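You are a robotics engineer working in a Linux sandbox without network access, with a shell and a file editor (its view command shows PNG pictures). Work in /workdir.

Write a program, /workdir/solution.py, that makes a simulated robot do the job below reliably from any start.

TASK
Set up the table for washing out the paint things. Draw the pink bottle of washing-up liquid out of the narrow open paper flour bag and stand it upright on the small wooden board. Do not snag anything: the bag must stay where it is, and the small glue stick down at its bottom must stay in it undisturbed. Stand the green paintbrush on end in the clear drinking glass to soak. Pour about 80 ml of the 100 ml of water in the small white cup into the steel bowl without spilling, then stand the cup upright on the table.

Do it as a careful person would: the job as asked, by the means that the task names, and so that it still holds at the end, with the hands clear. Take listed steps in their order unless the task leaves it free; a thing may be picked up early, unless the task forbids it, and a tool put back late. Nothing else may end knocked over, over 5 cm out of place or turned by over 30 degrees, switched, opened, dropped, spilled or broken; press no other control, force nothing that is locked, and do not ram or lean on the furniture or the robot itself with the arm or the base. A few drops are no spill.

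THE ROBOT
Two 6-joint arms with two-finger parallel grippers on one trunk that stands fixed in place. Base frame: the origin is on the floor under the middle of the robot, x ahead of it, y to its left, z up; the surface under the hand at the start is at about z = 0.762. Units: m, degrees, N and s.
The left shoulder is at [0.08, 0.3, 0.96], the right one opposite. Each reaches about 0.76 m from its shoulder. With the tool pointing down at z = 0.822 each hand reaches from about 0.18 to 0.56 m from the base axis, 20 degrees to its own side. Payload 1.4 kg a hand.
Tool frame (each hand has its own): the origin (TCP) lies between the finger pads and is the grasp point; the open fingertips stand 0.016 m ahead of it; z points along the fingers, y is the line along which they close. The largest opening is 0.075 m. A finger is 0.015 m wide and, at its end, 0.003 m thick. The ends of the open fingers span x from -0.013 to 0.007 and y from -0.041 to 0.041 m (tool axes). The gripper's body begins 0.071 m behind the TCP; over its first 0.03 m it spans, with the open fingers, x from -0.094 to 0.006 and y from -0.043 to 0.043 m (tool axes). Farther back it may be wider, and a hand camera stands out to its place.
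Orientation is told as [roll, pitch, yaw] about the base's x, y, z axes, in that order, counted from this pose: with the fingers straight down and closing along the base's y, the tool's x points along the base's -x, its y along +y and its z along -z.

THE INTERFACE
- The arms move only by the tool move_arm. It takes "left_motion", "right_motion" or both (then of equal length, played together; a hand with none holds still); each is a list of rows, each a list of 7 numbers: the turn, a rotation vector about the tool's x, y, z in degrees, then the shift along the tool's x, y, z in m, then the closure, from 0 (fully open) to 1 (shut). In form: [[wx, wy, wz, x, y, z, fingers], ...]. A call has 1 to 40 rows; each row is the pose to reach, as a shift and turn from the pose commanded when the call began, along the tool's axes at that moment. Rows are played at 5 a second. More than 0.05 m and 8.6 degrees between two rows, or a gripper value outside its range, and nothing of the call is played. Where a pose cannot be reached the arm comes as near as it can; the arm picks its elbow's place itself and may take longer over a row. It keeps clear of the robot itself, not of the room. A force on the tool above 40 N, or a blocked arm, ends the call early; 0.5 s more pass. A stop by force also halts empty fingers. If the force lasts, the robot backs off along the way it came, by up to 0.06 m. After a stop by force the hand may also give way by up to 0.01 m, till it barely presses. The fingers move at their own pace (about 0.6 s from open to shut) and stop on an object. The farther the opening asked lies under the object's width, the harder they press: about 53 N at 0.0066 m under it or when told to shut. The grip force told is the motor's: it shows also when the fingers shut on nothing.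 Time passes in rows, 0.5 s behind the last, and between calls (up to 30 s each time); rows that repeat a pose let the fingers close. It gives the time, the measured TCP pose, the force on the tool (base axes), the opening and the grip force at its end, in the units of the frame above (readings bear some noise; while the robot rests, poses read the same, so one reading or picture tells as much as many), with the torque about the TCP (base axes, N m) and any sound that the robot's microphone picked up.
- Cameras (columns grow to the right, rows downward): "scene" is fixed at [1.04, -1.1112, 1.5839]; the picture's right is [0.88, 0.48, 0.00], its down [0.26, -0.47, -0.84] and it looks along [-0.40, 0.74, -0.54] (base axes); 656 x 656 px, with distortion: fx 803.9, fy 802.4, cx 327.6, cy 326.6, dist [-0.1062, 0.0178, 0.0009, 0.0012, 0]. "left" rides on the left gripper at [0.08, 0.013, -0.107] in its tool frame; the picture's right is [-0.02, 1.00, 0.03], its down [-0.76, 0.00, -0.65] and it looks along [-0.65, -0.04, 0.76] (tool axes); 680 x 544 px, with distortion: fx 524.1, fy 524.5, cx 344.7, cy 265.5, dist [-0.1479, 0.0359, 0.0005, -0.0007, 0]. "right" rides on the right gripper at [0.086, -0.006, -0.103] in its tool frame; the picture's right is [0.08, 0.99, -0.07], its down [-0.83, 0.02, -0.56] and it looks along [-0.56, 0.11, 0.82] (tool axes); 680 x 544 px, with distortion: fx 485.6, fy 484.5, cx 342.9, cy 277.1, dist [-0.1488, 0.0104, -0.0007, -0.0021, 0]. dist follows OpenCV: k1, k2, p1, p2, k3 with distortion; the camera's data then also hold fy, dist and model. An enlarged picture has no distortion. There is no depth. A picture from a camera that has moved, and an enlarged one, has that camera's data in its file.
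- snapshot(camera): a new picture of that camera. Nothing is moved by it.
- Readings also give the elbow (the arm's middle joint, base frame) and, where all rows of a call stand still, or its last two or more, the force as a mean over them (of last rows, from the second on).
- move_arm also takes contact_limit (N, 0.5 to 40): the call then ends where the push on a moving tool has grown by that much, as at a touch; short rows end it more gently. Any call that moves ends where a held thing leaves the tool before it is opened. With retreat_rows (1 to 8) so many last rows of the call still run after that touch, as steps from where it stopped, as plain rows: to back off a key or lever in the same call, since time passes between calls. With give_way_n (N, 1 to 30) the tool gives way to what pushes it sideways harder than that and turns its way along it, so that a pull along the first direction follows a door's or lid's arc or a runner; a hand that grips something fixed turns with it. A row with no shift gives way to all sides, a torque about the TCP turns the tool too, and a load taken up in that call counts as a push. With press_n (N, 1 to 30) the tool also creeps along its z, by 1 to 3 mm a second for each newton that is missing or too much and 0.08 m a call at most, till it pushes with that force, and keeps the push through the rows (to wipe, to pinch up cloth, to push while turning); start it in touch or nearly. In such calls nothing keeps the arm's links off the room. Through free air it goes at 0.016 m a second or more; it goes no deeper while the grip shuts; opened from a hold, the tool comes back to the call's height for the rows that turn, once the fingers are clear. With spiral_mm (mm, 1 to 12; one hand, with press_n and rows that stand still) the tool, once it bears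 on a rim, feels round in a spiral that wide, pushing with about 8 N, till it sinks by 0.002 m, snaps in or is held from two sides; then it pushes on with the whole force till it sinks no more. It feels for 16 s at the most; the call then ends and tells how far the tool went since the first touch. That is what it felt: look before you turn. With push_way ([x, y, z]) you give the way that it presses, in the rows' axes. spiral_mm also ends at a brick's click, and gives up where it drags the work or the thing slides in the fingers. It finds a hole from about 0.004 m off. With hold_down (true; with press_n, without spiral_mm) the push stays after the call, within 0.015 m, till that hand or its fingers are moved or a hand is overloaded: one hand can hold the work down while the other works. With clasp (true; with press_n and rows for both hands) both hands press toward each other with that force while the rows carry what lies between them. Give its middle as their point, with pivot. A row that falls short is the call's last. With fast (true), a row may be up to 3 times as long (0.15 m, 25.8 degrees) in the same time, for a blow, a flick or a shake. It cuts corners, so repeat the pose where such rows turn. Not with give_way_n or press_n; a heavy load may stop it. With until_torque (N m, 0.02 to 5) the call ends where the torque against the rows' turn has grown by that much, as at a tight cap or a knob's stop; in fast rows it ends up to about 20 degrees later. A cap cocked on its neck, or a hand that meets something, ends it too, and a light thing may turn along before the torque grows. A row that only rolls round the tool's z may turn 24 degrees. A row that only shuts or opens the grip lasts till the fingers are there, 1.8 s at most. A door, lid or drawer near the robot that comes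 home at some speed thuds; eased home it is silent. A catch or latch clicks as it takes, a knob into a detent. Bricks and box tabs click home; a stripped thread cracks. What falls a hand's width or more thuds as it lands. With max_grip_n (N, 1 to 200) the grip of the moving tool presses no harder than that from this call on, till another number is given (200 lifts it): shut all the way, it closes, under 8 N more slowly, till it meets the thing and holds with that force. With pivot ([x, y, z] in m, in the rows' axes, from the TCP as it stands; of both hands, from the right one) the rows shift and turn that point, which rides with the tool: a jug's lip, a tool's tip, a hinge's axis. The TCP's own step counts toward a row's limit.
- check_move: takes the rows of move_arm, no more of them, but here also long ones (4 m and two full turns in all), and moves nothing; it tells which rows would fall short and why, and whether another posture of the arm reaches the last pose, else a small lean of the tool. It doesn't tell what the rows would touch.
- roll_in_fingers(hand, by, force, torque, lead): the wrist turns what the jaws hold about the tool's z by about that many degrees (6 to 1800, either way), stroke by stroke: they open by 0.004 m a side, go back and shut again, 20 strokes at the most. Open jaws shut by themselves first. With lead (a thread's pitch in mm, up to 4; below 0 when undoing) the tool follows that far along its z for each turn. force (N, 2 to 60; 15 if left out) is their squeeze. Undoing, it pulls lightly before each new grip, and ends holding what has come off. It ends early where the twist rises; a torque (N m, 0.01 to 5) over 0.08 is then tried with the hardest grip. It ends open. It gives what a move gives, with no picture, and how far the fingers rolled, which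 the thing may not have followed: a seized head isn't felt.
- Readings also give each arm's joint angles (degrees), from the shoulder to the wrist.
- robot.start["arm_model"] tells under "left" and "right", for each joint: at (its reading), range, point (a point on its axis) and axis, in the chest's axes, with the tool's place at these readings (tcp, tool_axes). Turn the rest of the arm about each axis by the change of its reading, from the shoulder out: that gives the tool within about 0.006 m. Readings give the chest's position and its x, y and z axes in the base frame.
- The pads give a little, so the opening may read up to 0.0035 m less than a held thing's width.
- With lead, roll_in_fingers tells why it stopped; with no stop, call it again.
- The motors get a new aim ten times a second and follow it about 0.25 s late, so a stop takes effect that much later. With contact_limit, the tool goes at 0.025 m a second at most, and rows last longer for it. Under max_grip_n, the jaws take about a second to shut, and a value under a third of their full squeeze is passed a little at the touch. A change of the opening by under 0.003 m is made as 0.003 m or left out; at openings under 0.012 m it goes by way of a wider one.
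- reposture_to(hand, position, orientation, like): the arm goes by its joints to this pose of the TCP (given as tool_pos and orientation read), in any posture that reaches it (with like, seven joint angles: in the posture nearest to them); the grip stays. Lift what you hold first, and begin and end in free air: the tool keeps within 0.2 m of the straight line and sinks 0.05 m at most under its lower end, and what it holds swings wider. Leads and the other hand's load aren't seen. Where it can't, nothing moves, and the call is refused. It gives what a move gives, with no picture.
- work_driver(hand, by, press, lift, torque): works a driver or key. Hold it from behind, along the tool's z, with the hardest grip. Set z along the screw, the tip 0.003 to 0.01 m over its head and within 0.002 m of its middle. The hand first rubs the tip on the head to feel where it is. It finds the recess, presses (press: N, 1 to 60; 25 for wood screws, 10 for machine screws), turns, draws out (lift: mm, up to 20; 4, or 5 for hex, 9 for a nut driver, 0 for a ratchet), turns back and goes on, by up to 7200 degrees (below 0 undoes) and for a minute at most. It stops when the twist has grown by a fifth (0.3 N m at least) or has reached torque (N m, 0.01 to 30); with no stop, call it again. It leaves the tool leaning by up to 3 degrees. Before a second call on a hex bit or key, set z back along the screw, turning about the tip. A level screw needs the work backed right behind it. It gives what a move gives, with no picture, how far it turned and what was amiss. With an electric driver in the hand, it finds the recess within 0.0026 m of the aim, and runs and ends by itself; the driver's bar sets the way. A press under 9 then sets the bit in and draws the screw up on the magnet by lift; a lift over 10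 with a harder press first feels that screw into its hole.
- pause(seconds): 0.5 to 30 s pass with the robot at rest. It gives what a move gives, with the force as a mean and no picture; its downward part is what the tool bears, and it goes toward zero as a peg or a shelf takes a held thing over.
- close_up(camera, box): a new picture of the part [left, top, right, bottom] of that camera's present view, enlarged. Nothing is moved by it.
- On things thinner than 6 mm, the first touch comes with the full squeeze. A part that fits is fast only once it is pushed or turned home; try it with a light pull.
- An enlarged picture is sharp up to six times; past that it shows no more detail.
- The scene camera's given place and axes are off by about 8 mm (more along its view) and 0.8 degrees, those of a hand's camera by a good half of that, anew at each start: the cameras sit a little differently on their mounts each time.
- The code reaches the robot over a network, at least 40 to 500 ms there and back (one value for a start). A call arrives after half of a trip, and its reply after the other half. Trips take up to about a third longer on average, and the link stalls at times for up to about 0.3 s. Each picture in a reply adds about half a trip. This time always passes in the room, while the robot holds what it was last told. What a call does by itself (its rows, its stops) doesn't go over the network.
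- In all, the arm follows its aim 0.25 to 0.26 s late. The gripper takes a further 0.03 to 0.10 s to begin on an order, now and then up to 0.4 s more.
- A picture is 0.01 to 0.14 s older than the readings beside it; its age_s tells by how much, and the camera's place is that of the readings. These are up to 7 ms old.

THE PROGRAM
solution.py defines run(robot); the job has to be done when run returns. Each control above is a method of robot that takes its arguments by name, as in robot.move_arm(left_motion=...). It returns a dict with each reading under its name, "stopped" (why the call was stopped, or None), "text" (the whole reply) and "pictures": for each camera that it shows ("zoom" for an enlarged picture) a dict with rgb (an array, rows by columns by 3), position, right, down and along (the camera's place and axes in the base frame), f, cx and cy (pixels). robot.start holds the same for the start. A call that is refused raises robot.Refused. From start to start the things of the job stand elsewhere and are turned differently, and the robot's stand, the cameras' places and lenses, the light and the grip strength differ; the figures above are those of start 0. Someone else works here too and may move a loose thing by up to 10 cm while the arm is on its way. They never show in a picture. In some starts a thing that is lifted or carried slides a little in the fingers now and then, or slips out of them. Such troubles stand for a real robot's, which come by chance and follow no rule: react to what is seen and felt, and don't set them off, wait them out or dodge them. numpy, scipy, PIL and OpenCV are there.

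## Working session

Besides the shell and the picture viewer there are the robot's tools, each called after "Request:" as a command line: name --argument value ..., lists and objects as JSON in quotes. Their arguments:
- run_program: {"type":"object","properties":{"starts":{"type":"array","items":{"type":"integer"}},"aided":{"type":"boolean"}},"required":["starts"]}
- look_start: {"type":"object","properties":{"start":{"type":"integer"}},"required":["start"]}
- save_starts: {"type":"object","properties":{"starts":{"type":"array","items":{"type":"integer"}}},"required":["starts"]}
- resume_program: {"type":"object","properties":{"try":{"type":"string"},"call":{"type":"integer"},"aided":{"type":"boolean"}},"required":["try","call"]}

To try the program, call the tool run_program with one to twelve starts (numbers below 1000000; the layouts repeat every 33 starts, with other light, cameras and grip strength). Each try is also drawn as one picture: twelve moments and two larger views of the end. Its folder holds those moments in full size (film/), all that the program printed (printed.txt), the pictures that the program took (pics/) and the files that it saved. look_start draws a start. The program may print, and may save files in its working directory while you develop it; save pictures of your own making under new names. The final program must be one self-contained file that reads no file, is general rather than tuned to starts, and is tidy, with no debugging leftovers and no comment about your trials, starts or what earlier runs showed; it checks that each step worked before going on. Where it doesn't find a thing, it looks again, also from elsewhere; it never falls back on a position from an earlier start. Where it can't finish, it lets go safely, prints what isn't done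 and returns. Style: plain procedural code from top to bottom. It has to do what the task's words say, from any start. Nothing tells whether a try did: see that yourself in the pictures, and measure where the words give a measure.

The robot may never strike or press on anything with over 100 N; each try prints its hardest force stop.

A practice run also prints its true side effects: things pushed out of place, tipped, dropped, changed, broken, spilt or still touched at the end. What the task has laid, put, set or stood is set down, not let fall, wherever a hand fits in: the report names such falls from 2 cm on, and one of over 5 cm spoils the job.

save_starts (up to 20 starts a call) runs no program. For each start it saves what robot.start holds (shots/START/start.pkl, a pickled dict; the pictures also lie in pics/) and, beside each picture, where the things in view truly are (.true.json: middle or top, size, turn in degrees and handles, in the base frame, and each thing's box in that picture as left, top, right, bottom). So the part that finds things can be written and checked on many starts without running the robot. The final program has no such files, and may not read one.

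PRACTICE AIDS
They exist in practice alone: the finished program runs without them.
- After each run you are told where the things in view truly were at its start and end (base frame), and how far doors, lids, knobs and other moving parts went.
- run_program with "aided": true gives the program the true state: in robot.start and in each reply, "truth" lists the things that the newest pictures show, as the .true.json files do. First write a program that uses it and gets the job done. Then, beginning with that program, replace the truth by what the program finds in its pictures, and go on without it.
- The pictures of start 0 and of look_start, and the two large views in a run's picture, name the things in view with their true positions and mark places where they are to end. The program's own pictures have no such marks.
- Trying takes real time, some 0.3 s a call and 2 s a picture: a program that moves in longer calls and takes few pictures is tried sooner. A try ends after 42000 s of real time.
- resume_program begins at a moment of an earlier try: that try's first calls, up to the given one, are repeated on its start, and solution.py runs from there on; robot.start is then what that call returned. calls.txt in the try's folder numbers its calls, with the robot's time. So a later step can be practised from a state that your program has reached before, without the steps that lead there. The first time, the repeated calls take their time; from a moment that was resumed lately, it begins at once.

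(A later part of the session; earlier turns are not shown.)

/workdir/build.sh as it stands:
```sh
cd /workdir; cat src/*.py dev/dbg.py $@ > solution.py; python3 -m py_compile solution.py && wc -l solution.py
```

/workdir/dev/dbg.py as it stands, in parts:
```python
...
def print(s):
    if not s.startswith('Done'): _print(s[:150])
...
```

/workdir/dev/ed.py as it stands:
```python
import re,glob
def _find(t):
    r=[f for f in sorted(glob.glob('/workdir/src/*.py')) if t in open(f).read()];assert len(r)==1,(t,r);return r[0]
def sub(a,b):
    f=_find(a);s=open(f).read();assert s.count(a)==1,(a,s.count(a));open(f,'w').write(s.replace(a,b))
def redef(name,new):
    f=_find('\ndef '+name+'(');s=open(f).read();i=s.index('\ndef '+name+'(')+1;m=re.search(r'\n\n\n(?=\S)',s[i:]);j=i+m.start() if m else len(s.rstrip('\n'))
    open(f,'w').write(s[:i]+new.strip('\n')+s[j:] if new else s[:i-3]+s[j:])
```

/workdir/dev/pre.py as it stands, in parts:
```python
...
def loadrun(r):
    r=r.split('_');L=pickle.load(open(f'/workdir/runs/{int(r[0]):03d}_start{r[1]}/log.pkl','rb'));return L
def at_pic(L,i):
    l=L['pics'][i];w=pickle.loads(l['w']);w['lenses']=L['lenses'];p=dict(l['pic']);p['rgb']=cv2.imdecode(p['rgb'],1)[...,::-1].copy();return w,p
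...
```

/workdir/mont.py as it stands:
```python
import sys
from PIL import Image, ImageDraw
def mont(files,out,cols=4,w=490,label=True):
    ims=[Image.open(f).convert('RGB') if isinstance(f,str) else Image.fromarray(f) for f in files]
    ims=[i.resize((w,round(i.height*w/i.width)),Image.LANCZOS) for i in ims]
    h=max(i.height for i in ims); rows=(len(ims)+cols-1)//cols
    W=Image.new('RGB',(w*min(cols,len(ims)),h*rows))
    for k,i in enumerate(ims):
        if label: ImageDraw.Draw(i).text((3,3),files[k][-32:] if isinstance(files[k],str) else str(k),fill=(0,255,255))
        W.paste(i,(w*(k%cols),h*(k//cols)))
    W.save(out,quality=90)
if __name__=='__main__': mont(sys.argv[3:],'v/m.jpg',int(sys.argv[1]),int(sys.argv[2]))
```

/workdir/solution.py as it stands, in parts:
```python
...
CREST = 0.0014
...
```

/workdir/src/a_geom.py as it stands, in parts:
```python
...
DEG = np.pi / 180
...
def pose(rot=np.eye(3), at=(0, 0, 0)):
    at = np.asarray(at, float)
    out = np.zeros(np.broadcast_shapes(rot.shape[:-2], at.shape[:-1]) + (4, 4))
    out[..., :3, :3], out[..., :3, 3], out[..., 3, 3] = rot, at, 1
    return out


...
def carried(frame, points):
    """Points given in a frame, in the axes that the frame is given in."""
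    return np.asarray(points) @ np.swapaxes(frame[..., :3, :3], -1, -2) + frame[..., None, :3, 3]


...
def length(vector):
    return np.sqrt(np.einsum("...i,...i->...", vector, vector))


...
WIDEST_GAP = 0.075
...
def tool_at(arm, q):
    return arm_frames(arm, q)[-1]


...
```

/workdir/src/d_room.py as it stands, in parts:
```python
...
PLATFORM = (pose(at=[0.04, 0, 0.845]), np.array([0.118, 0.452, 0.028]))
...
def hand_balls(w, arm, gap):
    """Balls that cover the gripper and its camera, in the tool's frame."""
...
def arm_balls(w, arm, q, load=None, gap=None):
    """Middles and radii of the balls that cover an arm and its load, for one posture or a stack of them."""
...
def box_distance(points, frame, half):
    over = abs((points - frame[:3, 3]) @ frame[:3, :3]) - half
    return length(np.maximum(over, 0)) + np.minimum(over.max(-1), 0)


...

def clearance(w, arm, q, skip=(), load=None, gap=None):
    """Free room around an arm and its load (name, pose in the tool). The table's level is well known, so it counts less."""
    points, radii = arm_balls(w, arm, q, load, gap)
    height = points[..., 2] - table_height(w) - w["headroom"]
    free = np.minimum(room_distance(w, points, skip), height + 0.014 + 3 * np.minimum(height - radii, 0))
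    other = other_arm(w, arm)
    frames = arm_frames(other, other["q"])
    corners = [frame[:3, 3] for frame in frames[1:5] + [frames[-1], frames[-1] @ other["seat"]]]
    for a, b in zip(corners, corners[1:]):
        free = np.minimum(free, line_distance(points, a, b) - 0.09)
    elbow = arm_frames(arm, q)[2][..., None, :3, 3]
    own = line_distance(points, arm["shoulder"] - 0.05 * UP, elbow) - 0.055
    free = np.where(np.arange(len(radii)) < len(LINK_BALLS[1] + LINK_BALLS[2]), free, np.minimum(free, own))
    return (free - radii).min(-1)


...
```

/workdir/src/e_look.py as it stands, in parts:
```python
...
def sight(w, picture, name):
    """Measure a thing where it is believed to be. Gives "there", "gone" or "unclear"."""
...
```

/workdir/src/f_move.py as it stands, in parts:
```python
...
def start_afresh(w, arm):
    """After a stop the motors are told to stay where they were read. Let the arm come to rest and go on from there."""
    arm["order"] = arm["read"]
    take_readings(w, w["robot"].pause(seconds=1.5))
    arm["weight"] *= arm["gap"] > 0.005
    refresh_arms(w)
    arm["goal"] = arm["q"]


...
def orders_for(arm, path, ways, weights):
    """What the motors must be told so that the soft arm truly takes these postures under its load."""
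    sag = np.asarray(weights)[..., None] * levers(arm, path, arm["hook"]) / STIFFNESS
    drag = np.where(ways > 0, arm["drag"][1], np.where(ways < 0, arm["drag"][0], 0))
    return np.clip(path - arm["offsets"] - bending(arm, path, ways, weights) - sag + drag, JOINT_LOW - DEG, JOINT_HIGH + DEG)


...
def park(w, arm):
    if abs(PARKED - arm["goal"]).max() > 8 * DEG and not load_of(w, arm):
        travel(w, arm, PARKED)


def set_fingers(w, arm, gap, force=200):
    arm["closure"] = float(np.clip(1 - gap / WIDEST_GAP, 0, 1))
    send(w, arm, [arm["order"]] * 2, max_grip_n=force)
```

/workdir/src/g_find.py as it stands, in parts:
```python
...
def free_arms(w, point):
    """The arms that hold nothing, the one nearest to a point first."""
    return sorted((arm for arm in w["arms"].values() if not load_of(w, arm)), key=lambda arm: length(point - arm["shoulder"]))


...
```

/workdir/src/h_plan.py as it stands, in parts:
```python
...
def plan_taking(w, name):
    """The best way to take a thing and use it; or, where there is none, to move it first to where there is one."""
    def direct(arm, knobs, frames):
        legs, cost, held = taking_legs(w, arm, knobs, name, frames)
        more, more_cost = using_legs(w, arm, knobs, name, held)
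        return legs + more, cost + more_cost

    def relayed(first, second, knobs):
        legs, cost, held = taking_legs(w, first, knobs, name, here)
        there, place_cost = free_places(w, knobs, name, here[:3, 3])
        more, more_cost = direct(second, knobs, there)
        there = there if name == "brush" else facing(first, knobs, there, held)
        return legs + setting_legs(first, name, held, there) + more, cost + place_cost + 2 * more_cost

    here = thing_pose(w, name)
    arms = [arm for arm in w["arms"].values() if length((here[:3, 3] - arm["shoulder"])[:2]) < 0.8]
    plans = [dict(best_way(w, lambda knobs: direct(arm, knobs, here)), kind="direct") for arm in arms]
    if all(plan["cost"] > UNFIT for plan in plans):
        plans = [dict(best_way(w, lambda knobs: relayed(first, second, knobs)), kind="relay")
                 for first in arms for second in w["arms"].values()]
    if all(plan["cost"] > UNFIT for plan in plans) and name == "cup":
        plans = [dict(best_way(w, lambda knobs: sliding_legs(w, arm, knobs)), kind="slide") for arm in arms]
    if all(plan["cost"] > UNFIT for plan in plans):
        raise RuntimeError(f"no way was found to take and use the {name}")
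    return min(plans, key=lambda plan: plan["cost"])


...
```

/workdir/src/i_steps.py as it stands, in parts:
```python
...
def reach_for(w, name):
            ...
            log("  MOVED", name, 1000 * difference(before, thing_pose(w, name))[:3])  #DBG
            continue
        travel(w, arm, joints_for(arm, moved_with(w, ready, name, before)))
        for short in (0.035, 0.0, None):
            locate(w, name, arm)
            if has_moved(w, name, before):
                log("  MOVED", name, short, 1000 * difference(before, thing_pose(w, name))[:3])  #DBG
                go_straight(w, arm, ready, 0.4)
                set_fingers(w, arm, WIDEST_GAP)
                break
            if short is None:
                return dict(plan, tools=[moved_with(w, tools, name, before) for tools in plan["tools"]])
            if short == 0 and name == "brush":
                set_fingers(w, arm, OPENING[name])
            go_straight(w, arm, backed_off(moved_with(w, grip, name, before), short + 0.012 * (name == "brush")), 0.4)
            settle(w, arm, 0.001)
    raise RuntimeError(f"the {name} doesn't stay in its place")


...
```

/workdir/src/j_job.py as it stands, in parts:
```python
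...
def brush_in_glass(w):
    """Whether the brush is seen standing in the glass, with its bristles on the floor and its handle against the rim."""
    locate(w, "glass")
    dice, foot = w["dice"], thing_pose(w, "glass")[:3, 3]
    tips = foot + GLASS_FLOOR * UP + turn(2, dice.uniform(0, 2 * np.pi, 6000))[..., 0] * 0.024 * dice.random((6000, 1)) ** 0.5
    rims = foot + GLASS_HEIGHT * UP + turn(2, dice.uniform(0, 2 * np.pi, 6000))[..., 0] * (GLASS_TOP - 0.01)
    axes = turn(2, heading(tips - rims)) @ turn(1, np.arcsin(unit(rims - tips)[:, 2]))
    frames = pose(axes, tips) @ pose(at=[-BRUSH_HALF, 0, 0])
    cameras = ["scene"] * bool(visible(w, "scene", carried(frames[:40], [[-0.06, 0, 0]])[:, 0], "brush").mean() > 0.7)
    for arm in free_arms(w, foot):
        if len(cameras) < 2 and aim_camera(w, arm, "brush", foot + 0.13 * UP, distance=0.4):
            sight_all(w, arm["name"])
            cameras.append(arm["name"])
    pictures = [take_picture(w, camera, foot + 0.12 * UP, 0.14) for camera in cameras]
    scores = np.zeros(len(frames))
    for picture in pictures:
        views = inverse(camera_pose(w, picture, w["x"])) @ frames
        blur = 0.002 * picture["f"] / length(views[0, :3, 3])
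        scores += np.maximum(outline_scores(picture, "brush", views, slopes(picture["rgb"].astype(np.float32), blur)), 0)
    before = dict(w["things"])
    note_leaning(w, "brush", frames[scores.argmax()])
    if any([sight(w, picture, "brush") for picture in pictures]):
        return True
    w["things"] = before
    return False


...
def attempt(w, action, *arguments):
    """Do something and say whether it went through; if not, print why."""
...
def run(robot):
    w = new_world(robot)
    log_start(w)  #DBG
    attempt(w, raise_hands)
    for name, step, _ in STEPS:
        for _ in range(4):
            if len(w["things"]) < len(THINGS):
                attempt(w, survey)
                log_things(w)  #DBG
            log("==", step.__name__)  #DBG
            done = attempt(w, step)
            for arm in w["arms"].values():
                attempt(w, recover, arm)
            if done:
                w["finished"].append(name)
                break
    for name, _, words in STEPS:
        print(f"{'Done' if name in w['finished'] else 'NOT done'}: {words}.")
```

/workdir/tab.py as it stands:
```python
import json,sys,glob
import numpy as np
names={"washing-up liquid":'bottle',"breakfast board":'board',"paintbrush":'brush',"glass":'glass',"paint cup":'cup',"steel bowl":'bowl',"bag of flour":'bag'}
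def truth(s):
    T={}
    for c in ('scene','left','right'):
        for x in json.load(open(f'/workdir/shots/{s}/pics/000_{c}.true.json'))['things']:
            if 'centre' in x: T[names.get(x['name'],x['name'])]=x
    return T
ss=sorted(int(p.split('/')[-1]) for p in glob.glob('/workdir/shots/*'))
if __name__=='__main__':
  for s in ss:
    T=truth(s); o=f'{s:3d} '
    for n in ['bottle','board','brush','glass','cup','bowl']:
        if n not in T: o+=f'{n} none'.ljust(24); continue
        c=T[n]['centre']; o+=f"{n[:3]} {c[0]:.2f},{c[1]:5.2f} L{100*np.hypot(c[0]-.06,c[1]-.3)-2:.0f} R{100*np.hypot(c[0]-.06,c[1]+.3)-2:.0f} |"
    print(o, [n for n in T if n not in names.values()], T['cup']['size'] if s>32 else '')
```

```bash
cd /workdir && python3 - <<'E'
exec(open('/workdir/dev/pre.py').read())
for r in ('8_12','8_18','8_23','8_29','8_5','8_17'):
    L=loadrun(r);w,_=at_pic(L,len(L['pics'])-1);rows=[]
    for m in L['moves']:
        a=dict(w['arms'][m['hand']]);true=a['base'];o=[]
        for base,q in ((pose(at=a['shoulder']),m['order']),(true,m['goal'])):
            a['base']=base;P,R=arm_balls(w,a,q,gap=m['gap']+1e-6);d=box_distance(P,*PLATFORM)-R;o+=[round(1000*d[:-4].min()),int(d[:-4].argmin())-11,round(1000*d[-4:].min())]
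        if min(o[0],o[2])<20: rows.append((round(m['t']),m['hand'][0],*o))
    print(r,[a['offsets']/DEG for a in w['arms'].values()],rows[:30])
E
```

```text
8_12 [array([0.33, 0.19, 0.14, 0.54, 1.  , 2.01]), array([-0.07, -0.05,  0.54,  1.25,  0.66, -1.09])] [(316, 'r', 47, 15, 6, 48, 15, 11), (319, 'r', 48, 26, 6, 50, 26, 11), (321, 'r', 53, 26, 14, 50, 26, 17), (376, 'r', 18, 23, 128, 23, 23, 134), (378, 'r', 11, 23, 105, 14, 23, 110), (405, 'r', 10, 23, 104, 12, 23, 109), (431, 'r', 10, 23, 105, 13, 23, 110), (458, 'r', 10, 23, 105, 12, 23, 111), (459, 'r', 8, 23, 103, 12, 23, 111), (460, 'r', 12, 23, 110, 13, 23, 113)]
8_18 [array([-0.59, -0.1 ,  0.54, -0.78, -2.14,  0.29]), array([ 0.66,  0.06, -0.07,  0.93,  2.3 ,  1.12])] []
8_23 [array([-0.29,  0.15,  0.17,  3.93,  0.99, -0.8 ]), array([ 0.1 ,  0.2 , -0.19,  4.27, -0.27, -0.76])] []
8_29 [array([-0.43,  0.17,  0.03,  3.03,  1.97,  3.31]), array([ 0.77, -0.07, -0.17, -4.54,  1.48,  2.48])] []
8_5 [array([ 0.49, -0.1 ,  0.04, -0.53,  3.15, -2.98]), array([ 0.02,  0.17, -0.02, -1.15, -1.03,  0.77])] []
8_17 [array([-0.12, -0.01,  0.1 ,  1.28,  0.21,  0.48]), array([-0.03, -0.01, -0.06,  1.06, -0.65, -1.37])] []
```

```bash
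cd /workdir && python3 - <<'E'
exec(open('dev/ed.py').read())
sub('''    return (free - radii).min(-1)
''','''    return np.minimum((free - radii).min(-1), guard_room(w, arm, q))
''')
sub('''def clearance(w, arm''','''def guard_room(w, arm, q):
    """Room left till the robot itself, going by its motors alone, holds the hand back from its platform."""
    balls = hand_balls(w, arm, WIDEST_GAP)
    tools = tool_at(dict(arm, base=pose(at=arm["shoulder"])), q - arm["offsets"])
    return (box_distance(carried(tools, balls[:, :3]), *PLATFORM) - balls[:, 3] - 0.012 * (balls[:, 0] < 0.01)).min(-1)


def clearance(w, arm''')
sub('''        set_fingers(w, arm, WIDEST_GAP)
    park(w, arm)
''','''        set_fingers(w, arm, WIDEST_GAP)
    park(w, arm)
    if arm.pop("was_stopped", False):
        arm["order"], arm["goal"] = orders_for(arm, arm["q"], arm["way"], 0.0), arm["q"]
''')
sub('''    arm["order"] = arm["read"]
    take_readings''','''    arm["order"], arm["was_stopped"] = arm["read"], True
    take_readings''')
sub('''                attempt(w, recover, arm)
''','''                if not attempt(w, recover, arm):
                    attempt(w, recover, arm)
''')
sub('''    arms = [arm for arm in w["arms"].values() if length(''','''    arms = [arm for arm in free_arms(w, here[:3, 3]) if length(''')
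sub('''    if any([sight(w, picture, "brush") for picture in pictures]):''','''    if "there" in [sight(w, picture, "brush") for picture in pictures]:''')
E
cat dev/t8.py dev/par.sh; bash build.sh; time bash dev/par.sh dev/t8.py
```

```text
exec(open('/workdir/dev/pre.py').read())
for s in map(int,sys.argv[1:]):
    w=true_world(s);o=f'{s:2d}';t=time.time()
    for n in ('bottle','brush','cup'):
      try:
        p=plan_taking(w,n);o+=f" | {p['arm']['name'][0]} {p['cost']:.1f}"+' '+p['kind'].replace('direct','')
        if n=='cup':
            held=inverse(p['tools'][0][1])@thing_pose(w,n);b=thing_pose(w,'bowl')[:3,3]
            o+=f" p{np.arcsin(-p['tools'][0][1][2,2])/DEG:.0f}"
            if p['kind']=='slide': o+=f' at{inverse(held)[:3,3]*1000}'
            if p['kind']=='direct':
                c=p['tools'][2]@held;d=-c[-1][2,:3]*[1,1,0];lip=carried(c,[unit(d)*CUP_TOP+UP*.06])[:,0]-b
                o+=f" z{inverse(held)[2,3]*1000:.0f} psi{((heading(d)-heading(inverse(held)[:3,2]))/DEG+180)%360-180:.0f} off{length(lip[0,:2])*1000:.0f} h{lip[0,2]*1000:.0f}-{lip[-1,2]*1000:.0f}"
      except RuntimeError: o+=f' | {n} NONE'
      if n=='bottle': note_standing(w,n,thing_pose(w,'board'))
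      if n=='brush': del w['things'][n]
    print(o,f'{time.time()-t:.0f}s')
par () 
{ 
    python3 $1 $(seq 0 16) > v/a.txt 2>&1 & python3 $1 $(seq 17 32) > v/b.txt 2>&1;
    wait;
    cat v/a.txt v/b.txt
}
par $1
1951 solution.py
 0 | l 2.0  | r 6.9  | r 6.8  p34 z39 psi67 off47 h109-99 10s
 1 | r 2.0  | r 1.7  | r 2.4  p35 z38 psi-45 off10 h110-81 2s
 2 | l 2.0  | r 2.0  | r 2.8  p40 z38 psi-45 off12 h99-83 4s
 3 | r 2.0  | r 1.6  | r 2.9  p38 z38 psi36 off6 h102-75 3s
 4 | l 2.0  | r 2.2  | r 2.4  p39 z39 psi29 off7 h103-75 4s
 5 | l 2.0  | r 4.2  | r 11.8 slide p19 at[28.66 15.46 62.63] 15s
 6 | l 2.0  | r 2.5  | r 2.7  p36 z35 psi46 off13 h107-99 8s
 7 | l 2.0  | r 1.6  | r 3.2  p32 z38 psi-46 off22 h107-79 6s
 8 | r 2.0  | r 1.7  | r 2.7  p36 z39 psi41 off14 h98-81 5s
 9 | l 2.0  | r 2.3  | r 7.2  p23 z56 psi53 off30 h109-83 13s
10 | r 2.1  | r 2.3  | r 2.7  p36 z38 psi-44 off8 h103-78 7s
11 | l 2.2  | l 1.6  | r 3.4  p35 z37 psi-48 off21 h107-88 17s
12 | r 2.0  | r 6.5 relay | r 2.8  p55 z37 psi17 off4 h100-97 25s
13 | l 2.2  | l 4.3  | r 5.8  p28 z51 psi-52 off16 h108-118 6s
14 | l 2.1  | l 2.0  | r 2.8  p39 z38 psi43 off5 h104-84 6s
15 | r 2.0  | r 1.7  | r 2.7  p37 z38 psi-44 off5 h107-78 6s
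16 | l 2.1  | r 2.6  | r 2.8  p34 z40 psi37 off14 h119-76 8s
17 | l 2.0  | r 3.3  | r 14.1 slide p24 at[-31.03  18.23  60.59] 16s
18 | l 5.4  | l 2.6  | r 2.6  p35 z39 psi20 off9 h101-64 5s
19 | r 2.0  | r 2.2  | r 3.0  p35 z38 psi-45 off11 h106-78 5s
20 | l 2.0  | r 1.7  | r 3.4  p35 z32 psi49 off25 h124-84 4s
21 | l 2.0  | r 2.1  | r 3.3  p36 z37 psi53 off15 h112-112 4s
22 | l 2.0  | r 1.6  | r 2.8  p34 z38 psi-46 off17 h110-76 4s
23 | r 2.0  | r 2.3  | r 2.3  p35 z37 psi45 off5 h108-71 4s
24 | r 2.0  | r 1.7  | r 2.9  p34 z39 psi39 off23 h118-77 3s
25 | l 2.0  | r 2.0  | r 3.0  p40 z36 psi-39 off4 h105-81 11s
26 | l 2.2  | l 2.0  | r 3.0  p37 z34 psi-49 off13 h102-91 4s
27 | r 2.2  | r 3.3  | r 3.3  p30 z40 psi34 off6 h119-61 5s
28 | l 2.2  | r 1.6  | r 3.4  p35 z39 psi-47 off22 h132-83 12s
29 | l 2.1  | r 6.1 relay | r 12.5  p31 z40 psi68 off96 h163-121 34s
30 | l 2.2  | l 1.6  | r 2.6  p39 z38 psi42 off6 h101-83 5s
31 | l 2.0  | l 3.9  | r 5.2  p27 z51 psi49 off18 h103-95 9s
32 | l 2.0  | r 1.6  | r 3.2  p37 z33 psi47 off12 h112-91 5s
real	2m29.339s
user	4m18.803s
sys	0m2.992s
```

```bash
cd /workdir && echo 'STEPS=STEPS[2:]' > dev/cuponly.py && bash build.sh dev/cuponly.py
```

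```text
1952 solution.py
```

Request:
run_program --starts '[5,17]' --aided true

```text
start 5: the program ran to its end; ended at 477 s after 243 calls; force stops 0; side effects: paint cup tipped; paint cup is still touched; picture: runs/010_start5/film.png
truly, at the start (base frame, m): washing-up liquid middle [0.695, 0.078, 0.873], turned -95.0 degrees; breakfast board middle [0.77, 0.28, 0.764], turned -96.0 degrees; paintbrush middle [0.535, -0.094, 0.764], turned 113.0 degrees; glass top [0.503, -0.233, 0.767], turned -102.0 degrees; paint cup middle [0.815, -0.176, 0.788], turned -142.0 degrees; steel bowl middle [0.685, -0.394, 0.804], turned -8.0 degrees; glass middle [0.503, -0.233, 0.806], turned -102.0 degrees; bag of flour middle [0.693, 0.063, 0.852], turned -95.0 degrees
truly, at the end (base frame, m): washing-up liquid middle [0.695, 0.078, 0.873], turned -95.0 degrees; breakfast board middle [0.77, 0.28, 0.764], turned -96.0 degrees; paintbrush middle [0.535, -0.094, 0.764], turned 113.0 degrees; glass top [0.503, -0.233, 0.767], turned -102.0 degrees; paint cup middle [0.674, -0.355, 0.835], turned 154.0 degrees; steel bowl middle [0.685, -0.394, 0.804], turned -8.0 degrees; glass middle [0.503, -0.233, 0.806], turned -102.0 degrees; bag of flour middle [0.693, 0.063, 0.852], turned -95.0 degrees
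Trouble: a pose is beyond the right arm's reach.
Trouble: there is no clear way for the right arm.
Trouble: there is no clear way for the right arm.
Trouble: no way was found to take and use the cup.
Trouble: there is no clear way for the right arm.
Trouble: there is no clear way for the right arm.
Trouble: no way was found to take and use the cup.
Trouble: there is no clear way for the right arm.
Trouble: there is no clear way for the right arm.
Trouble: no way was found to take and use the cup.
Trouble: there is no clear way for the right arm.
Trouble: there is no clear way for the right arm.
NOT done: pouring the water into the bowl.

start 17: the program ran to its end; ended at 262 s after 152 calls; force stops 0; side effects: none; picture: runs/010_start17/film.png
truly, at the start (base frame, m): washing-up liquid middle [0.647, 0.099, 0.869], turned -93.0 degrees; breakfast board middle [0.656, 0.336, 0.759], turned -165.0 degrees; paintbrush middle [0.438, -0.076, 0.76], turned -127.0 degrees; glass top [0.475, -0.41, 0.762], turned -17.0 degrees; paint cup middle [0.763, -0.006, 0.783], turned 94.0 degrees; steel bowl middle [0.754, -0.243, 0.799], turned -17.0 degrees; glass middle [0.475, -0.41, 0.801], turned -17.0 degrees; bag of flour middle [0.646, 0.084, 0.847], turned -93.0 degrees
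truly, at the end (base frame, m): washing-up liquid middle [0.647, 0.099, 0.869], turned -93.0 degrees; breakfast board middle [0.656, 0.336, 0.759], turned -165.0 degrees; paintbrush middle [0.438, -0.076, 0.76], turned -127.0 degrees; glass top [0.475, -0.41, 0.762], turned -17.0 degrees; paint cup middle [0.724, -0.045, 0.783], turned 128.0 degrees; steel bowl middle [0.754, -0.243, 0.799], turned -17.0 degrees; wall table top [1.564, -0.02, 0.753], turned -89.0 degrees; glass middle [0.475, -0.41, 0.801], turned -17.0 degrees
```

```bash
cd /workdir; ./lg 10_17; echo; ./lg 10_5 0 330
```

```text
 41 things bag [-9 -1 2] bowl [-7 1 2] board [-9 0 2] bottle [-9 1 2] cup [-9 1 2] brush [-8 1 2] glass [-9 1 2]
 41 == pour_water
 46 level picture 17
 46 water step 0.22 43.75 ml 99.15
 54 plan cup right 10.90 slide [22.1 86.5 23.5 5.9 96.5 3.4]
103 at wall off [ 3.9 1.4 6.8 0.6 -1.6 0.1] gap 75.1 #27 err [-9.1 0.5 2.5] tilt 0 0
108 pinch off [ 4. 5.4 5.7 1. -2.2 0.2] gap 24.1 #28 err [-7.1 2.5 2.5] tilt 0 0
110 pinch off [ 4.5 4.8 6. 1. -2.3 0.3] gap 21.4 #29 err [-7.1 1.5 2.5] tilt 0 0
111 pinch off [ 4.2 5.4 6. 0.9 -2.4 0.3] gap 15.3 #30 err [-6.1 0.5 2.5] tilt 0 0
113 pinch off [ 4.6 4.5 6. 1. -2.3 0.2] gap 12.6 #31 err [-4.1 -0.5 2.5] tilt 0 0
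115 pinch off [ 5.1 4.7 7.6 1. -2.5 0.3] gap 2.7 #32 err [ 2.9 -2.5 2.5] tilt 0 0
132 slid off [ 3.5 1.5 4.8 0.5 -1.6 -0.4] gap 2.7 #33 err [-1.8 2.8 2.5] tilt 0 0
144 plan cup right 3.90 direct [22.8 61.6 72. -8. 86.8 -1.8]
167 at grip off [-0.4 0.1 -1.2 0.1 0.1 0.2] gap 75.1 #43 err [-7.5 2.3 3.2] tilt 0 0
172 extra weight 0.22
177 lifted off [ 1.1 0.2 1.2 -0.1 -0.7 -0.1] gap 64.9 #44 err [-7.1 1.6 2.6] tilt 1 1
177 grip change [-0.7 0.4 0.5] off [ 1.1 0.2 1.2 -0.1 -0.7 -0.1] gap 64.9 #47 err [-6.8 2.2 2.8] tilt 1 0
186 grip change [ 1.2 -0.3 -1.1] off [ 0.3 -0.2 0.1 0.2 0.3 0.3] gap 64.3 #53 err [-7.5 2.8 3.1] tilt 1 1
186 pour psi -55 lip [-22.7 -14.9 107.6] 91.64 grip [-3.1 3.9 38.3] pitch 35
194 grip change [ 0.8 -0.5 0.5] off [ 0.5 -0.1 -1.9 -0. -0. 0.1] gap 64.3 #56 err [-6.5 2.2 3.6] tilt 19 18
204 grip change [-0.3 0. -0.3] off [-0.4 1.2 -2.9 0. 0.1 0.3] gap 64.3 #60 err [-5.1 0.9 3.5] tilt 41 40
215 grip change [0.3 0.9 0.2] off [ 0.7 -0.1 -0.6 -0.1 -0.5 -0.1] gap 64.3 #64 err [-4. 1. 4.8] tilt 60 60
222 poured 66.6 off [ 7.5 -1.3 23.8 -0.1 -3. -0.2] gap 64.3 #65 err [-2.8 0.1 4.4] tilt 67 66
233 grip change [-2. 1.7 -0.4] off [ 2.8 1.6 11.4 0.7 -1.3 -0.1] gap 64.3 #67 err [-4.8 -0.1 2.9] tilt 2 2
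248 down off [ 1.1 1. 1.3 -0.1 -0.3 0.2] gap 62.6 #70 err [-5.3 1. 1.5] tilt 1 0
257 level picture 72
257 water step 0.16 13.50 ml 20.46
261 end; pictures 73 moves 78 cpu 61.81

 42 things bag [1 5 4] bowl [4 6 4] board [1 6 4] bottle [2 7 4] cup [2 7 4] brush [2 7 4] glass [2 6 4]
 42 == pour_water
 46 level picture 15
 46 water step 0.23 43.75 ml 99.15
 55 plan cup right 14.33 slide [ 9.3 88.6 21.9 0.7 79.2 -3.8]
 96 at wall off [ 2.4 -0.3 8.8 0.1 -0.5 -0.2] gap 74.9 #24 err [0.2 5.7 3.8] tilt 0 0
102 pinch off [ 3.6 -0.9 12.8 -0.1 -1. 0.1] gap 23.9 #25 err [0.2 5.7 3.8] tilt 0 0
104 pinch off [ 3.5 -1.9 11.5 -0.1 -0.9 0.1] gap 20.8 #26 err [0.2 5.7 3.8] tilt 0 0
107 pinch off [ 3. -2. 6.4 -0.1 -0.7 0.1] gap 14.8 #27 err [0.2 5.7 3.8] tilt 0 0
109 pinch off [ 4.2 -1.8 13.4 -0.1 -1.2 0.1] gap 12.0 #28 err [0.2 5.7 3.8] tilt 0 0
111 pinch off [ 3.5 -1.9 11.5 -0.1 -0.9 0.1] gap 0.0 #29 err [0.2 5.7 3.8] tilt 0 0
126 slid off [ 0.1 -0.8 -7.3 -0.1 1.2 -0.3] gap 0.0 #30 err [-64.6 -39.2 3.8] tilt 0 0
145 plan cup right 14.04 slide [10.1 88.1 22.9 -0.6 82.8 -2.4]
186 at wall off [ 1.4 0.4 6.7 0.2 -0.9 0.3] gap 74.9 #42 err [1.6 5.1 4.1] tilt 0 0
192 pinch off [ 4.6 -1.3 18.7 0.5 -1.9 0.1] gap 23.9 #43 err [1.6 5.1 4.1] tilt 0 0
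194 pinch off [ 3.7 -1.4 15. 0.5 -1.7 0.1] gap 21.1 #44 err [1.6 5.1 4.1] tilt 0 0
196 pinch off [ 5.2 -1.2 23.9 0.5 -2. 0.1] gap 15.1 #45 err [1.6 5.1 4.1] tilt 0 0
199 pinch off [ 5.4 -1.1 25.6 0.5 -2. 0.1] gap 12.0 #46 err [1.6 5.1 4.1] tilt 0 0
201 pinch off [ 4.1 -1.4 16.2 0.4 -1.5 0.1] gap 0.0 #47 err [1.6 5.1 4.1] tilt 0 0
214 slid off [ 0.4 -0.2 5.4 0.3 -0.4 -0. ] gap 0.0 #48 err [-47.2 -8.6 4. ] tilt 0 0
232 plan cup right 14.38 slide [ 9.1 88.6 21.9 0.7 79.1 -3.8]
272 at wall off [ 1.2 1.9 3.1 0.1 -0.6 -0. ] gap 74.9 #58 err [-3.4 4.2 4. ] tilt 0 0
278 pinch off [ 2.4 3.1 3.4 0.5 -1.2 0.2] gap 24.2 #59 err [-2.4 1.2 4. ] tilt 0 0
280 pinch off [ 1.9 2.9 2.3 0.3 -0.9 0.2] gap 21.3 #60 err [-1.4 0.2 4. ] tilt 0 0
282 pinch off [ 2.5 1.6 4. 0.3 -1. 0.2] gap 15.6 #61 err [-0.4 0.2 4. ] tilt 0 0
284 pinch off [ 2.5 2.7 4.3 0.3 -1.1 0.1] gap 12.7 #62 err [1.6 3.2 4. ] tilt 0 0
288 pinch off [ 2.9 2.1 3.7 0.2 -1.4 -0. ] gap 2.6 #63 err [9.6 8.2 4. ] tilt 0 0
304 slid off [ 3.1 5.4 4.5 0.1 -0.9 0.9] gap 2.6 #64 err [11.7 7.6 3.9] tilt 0 0
319 plan cup right 3.56 direct [ 13.6 79.2 34.8 14.9 125.9 24.8]
```

View /workdir/runs/010_start5/film.png

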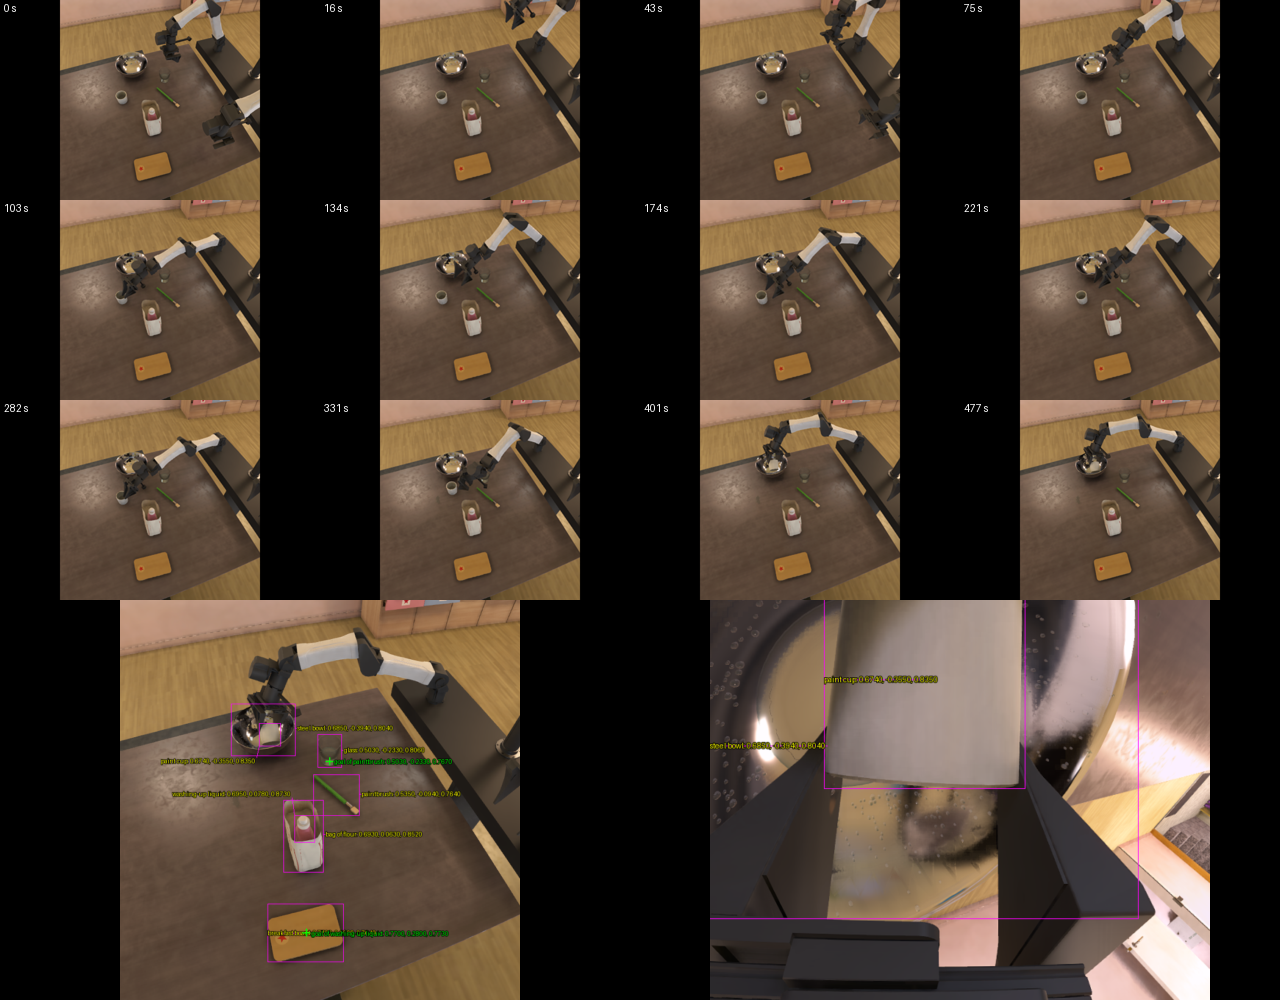

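```bash
cd /workdir && ./lg 10_5 331 480 | head -14; cat > dev/mv.py <<'E'
exec(open('/workdir/dev/pre.py').read())
np.set_printoptions(precision=1)
L=loadrun(sys.argv[1]);f=lambda a:' '.join('%.1f'%x for x in a)
for m in L['moves']:
    if float(sys.argv[2])<=m['t']<=float(sys.argv[3]): print('%.1f'%m['t'],m['hand'][0],m['n'],'ord',f(m['order']/DEG),'| rd-ord',f((m['read']-m['order'])/DEG),'| q-goal',f((m['q']-m['goal'])/DEG),'| F',' '.join('%.0f'%x for x in m['force']),'w%.1f'%m['weight'])
E
python3 dev/mv.py 10_5 168 202; echo; python3 dev/mv.py 10_17 200 236
```

```text
348 at grip off [ 1.1 0.4 5.8 0.1 -0.5 0.4] gap 74.6 #74 err [-1.4 3.1 3.7] tilt 0 0
354 extra weight -0.04
358 lifted off [-0. 1.4 0.8 -0.1 0. 0.1] gap 63.7 #75 err [-1. 4.9 3.6] tilt 1 1
358 grip change [-1.2 1.1 1.2] off [-0. 1.4 0.8 -0.1 0. 0.1] gap 63.7 #77 err [-0.3 4. 4.1] tilt 1 2
371 grip change [0. 0. 0.] off [-0.8 2.4 0.1 0.3 0.4 0.8] gap 62.4 #82 err [-1.4 3.5 5. ] tilt 8 0
371 pour psi -37 lip [-7.7 -4.2 96.3] 72.31 grip [ 1.2 1.5 53. ] pitch 28
379 grip change [0. 0. 0.] off [-0. -0. -0.6 0.1 -0.1 -0.2] gap 62.4 #85 err [-1.3 2.6 5. ] tilt 12 18
388 grip change [ 2.6 -0.7 -7.4] off [-0.8 0.1 -0.9 0.4 0. 0.1] gap 62.4 #89 err [-1.6 2.9 3.6] tilt 33 35
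404 grip change [ 0. -1.2 -1.8] off [ -3.9 -0.3 -13.6 0.5 1.6 -0. ] gap 62.4 #93 err [-2.4 2.3 3. ] tilt 59 59
404 TROUBLE pour_water a pose is beyond the right arm's reach
404 grip change [ 0.1 -0.1 -0.1] off [ -3.9 -0.3 -13.6 0.5 1.6 -0. ] gap 62.4 #96 err [-2.4 2.4 3. ] tilt 59 58
404 TROUBLE recover there is no clear way for the right arm
404 grip change [ 0.1 -0.1 0. ] off [ -3.9 -0.3 -13.6 0.5 1.6 -0. ] gap 62.4 #99 err [-2.5 2.5 3.1] tilt 59 59
404 TROUBLE recover there is no clear way for the right arm
169.1 r 14 ord 9.6 57.5 73.6 -20.9 82.9 -3.3 | rd-ord -0.3 -0.9 -0.5 0.9 -0.3 -0.1 | q-goal -0.2 -1.0 -1.2 1.8 -0.4 0.3 | F -0 -0 2 w0.0
172.7 r 9 ord 10.1 69.3 57.1 -14.3 83.5 -3.1 | rd-ord -0.3 -0.9 0.4 -0.1 -0.7 -0.3 | q-goal -0.2 -1.0 1.9 0.5 -0.8 0.1 | F -9 -2 1 w0.0
174.2 r 2 ord 10.4 70.4 55.6 -14.0 84.3 -3.1 | rd-ord -0.1 -0.8 0.0 0.1 -0.3 -0.3 | q-goal 0.3 0.2 0.0 1.0 0.4 0.1 | F 2 1 -0 w0.0
175.5 r 2 ord 9.6 69.2 55.6 -15.1 83.3 -3.1 | rd-ord 0.2 0.3 0.0 0.3 0.3 -0.2 | q-goal -0.0 0.1 0.0 0.1 0.0 0.2 | F 3 0 -1 w0.0
176.9 r 2 ord 9.6 69.2 55.6 -15.2 83.3 -3.8 | rd-ord 0.2 0.3 0.0 0.4 0.3 0.2 | q-goal -0.0 0.1 0.0 0.1 0.0 -0.1 | F -2 0 -0 w0.0
181.5 r 14 ord 10.6 88.8 21.6 0.5 84.3 -3.1 | rd-ord -0.3 -1.3 1.1 -1.1 -0.5 -0.3 | q-goal -0.2 -0.5 1.0 -1.0 -0.2 -0.1 | F -6 -2 2 w0.0
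183.0 r 2 ord 10.7 89.2 20.6 1.3 84.5 -3.1 | rd-ord -0.2 0.9 -3.5 1.4 -0.3 -0.3 | q-goal 0.0 2.1 -4.6 2.3 0.2 -0.1 | F -2 -0 1 w0.0
184.4 r 2 ord 10.7 87.8 20.9 0.1 83.7 -3.1 | rd-ord -0.1 2.9 -4.2 2.1 0.4 -0.3 | q-goal 0.1 2.7 -5.0 1.8 0.1 -0.1 | F 3 0 -4 w0.0
185.8 r 2 ord 10.0 86.3 22.4 -0.5 83.6 -3.1 | rd-ord 0.2 0.7 0.5 -0.3 0.1 -0.3 | q-goal -0.1 -1.0 1.2 -1.2 -0.3 -0.1 | F 5 2 -3 w0.0
191.8 r 2 ord 10.0 86.3 22.4 -0.5 83.6 -3.1 | rd-ord -0.0 0.5 -0.9 0.2 -0.0 -0.2 | q-goal -0.3 -1.2 -0.2 -0.6 -0.4 0.0 | F -3 -1 -0 w0.0
193.9 r 2 ord 10.0 86.3 22.4 -0.5 83.6 -3.1 | rd-ord -0.0 0.2 0.4 -0.6 -0.0 -0.2 | q-goal -0.3 -1.5 1.1 -1.4 -0.4 0.0 | F 3 1 -2 w0.0
196.5 r 2 ord 10.0 86.3 22.4 -0.5 83.6 -3.1 | rd-ord -0.0 0.7 -2.4 1.4 -0.0 -0.2 | q-goal -0.3 -1.0 -1.7 0.6 -0.4 0.0 | F 2 0 0 w0.0
198.6 r 2 ord 10.0 86.3 22.4 -0.5 83.6 -3.1 | rd-ord -0.0 1.0 -3.4 2.1 -0.0 -0.2 | q-goal -0.3 -0.7 -2.7 1.3 -0.4 0.0 | F -3 -0 2 w0.0
200.8 r 2 ord 10.0 86.3 22.4 -0.5 83.6 -3.1 | rd-ord -0.0 1.2 -2.1 1.1 -0.0 -0.2 | q-goal -0.3 -0.5 -1.4 0.3 -0.4 0.0 | F 2 1 -1 w0.0

200.9 r 29 ord 3.7 72.4 26.5 34.8 87.9 51.6 | rd-ord 0.2 1.0 1.3 1.1 0.9 -0.7 | q-goal 0.1 0.6 1.5 -0.8 0.2 -0.3 | F -3 0 -3 w1.9
202.0 r 2 ord 3.7 71.1 25.0 35.7 87.7 52.0 | rd-ord 0.2 0.9 1.7 1.1 0.7 -0.4 | q-goal 0.1 -0.8 0.4 0.1 -0.2 0.4 | F -7 -0 -4 w1.9
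203.0 r 2 ord 3.7 71.8 24.5 35.7 88.4 51.3 | rd-ord 0.2 0.3 1.4 1.6 0.3 -0.0 | q-goal 0.1 -0.7 -0.4 0.6 0.1 0.1 | F -5 -1 -2 w1.9
204.1 r 2 ord 3.7 72.4 26.5 34.7 87.9 51.3 | rd-ord 0.2 0.5 0.1 1.7 0.5 -0.2 | q-goal 0.1 0.1 0.3 -0.3 -0.2 -0.1 | F -8 -1 -2 w1.9
211.5 r 27 ord -1.3 75.4 22.2 34.8 69.5 61.2 | rd-ord 0.2 0.3 0.9 0.9 1.1 -0.7 | q-goal 0.0 0.0 -0.3 -0.8 0.1 -0.3 | F -6 0 -2 w1.6
212.6 r 2 ord -1.3 75.4 23.7 35.1 69.5 61.5 | rd-ord 0.2 0.4 1.1 0.4 0.9 -0.6 | q-goal 0.0 0.1 1.4 -1.0 -0.1 0.1 | F 4 -0 -2 w1.6
213.7 r 2 ord -1.3 74.9 22.5 36.1 69.9 61.0 | rd-ord 0.1 0.8 1.3 0.8 0.5 -0.1 | q-goal -0.1 0.0 0.4 0.4 -0.1 0.1 | F 1 1 -3 w1.6
214.7 r 2 ord -1.3 74.9 22.1 35.6 70.0 60.9 | rd-ord 0.2 -0.4 4.0 -1.1 0.7 -0.1 | q-goal 0.0 -1.2 2.7 -2.0 0.2 -0.0 | F 6 0 -2 w1.6
219.3 r 13 ord -2.9 76.1 22.9 34.0 63.6 65.2 | rd-ord 0.2 1.0 -1.8 2.0 1.2 -1.0 | q-goal 0.0 0.8 -2.8 1.3 0.3 -0.4 | F -4 1 -1 w1.4
220.3 r 2 ord -2.9 75.7 24.4 32.8 63.3 65.7 | rd-ord 0.2 1.4 -0.7 1.8 1.2 -0.7 | q-goal 0.0 0.8 -0.2 -0.1 -0.0 0.4 | F 0 0 -1 w1.4
221.4 r 2 ord -2.9 74.9 24.7 34.2 63.3 64.7 | rd-ord 0.1 1.5 0.4 0.8 0.9 -0.2 | q-goal -0.1 0.1 1.2 0.3 -0.3 -0.1 | F -2 -0 -2 w1.4
222.5 r 2 ord -2.9 74.9 22.7 32.9 64.0 65.3 | rd-ord 0.1 2.1 -4.0 3.3 0.6 -0.5 | q-goal -0.1 0.7 -5.2 1.5 0.1 0.2 | F -5 -0 -1 w1.4
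232.9 r 29 ord 13.7 72.8 30.4 25.5 124.9 29.2 | rd-ord -0.1 0.1 0.2 1.8 -0.8 0.6 | q-goal 0.0 -0.9 -0.2 -0.1 -0.2 0.4 | F 2 1 -0 w1.4
```

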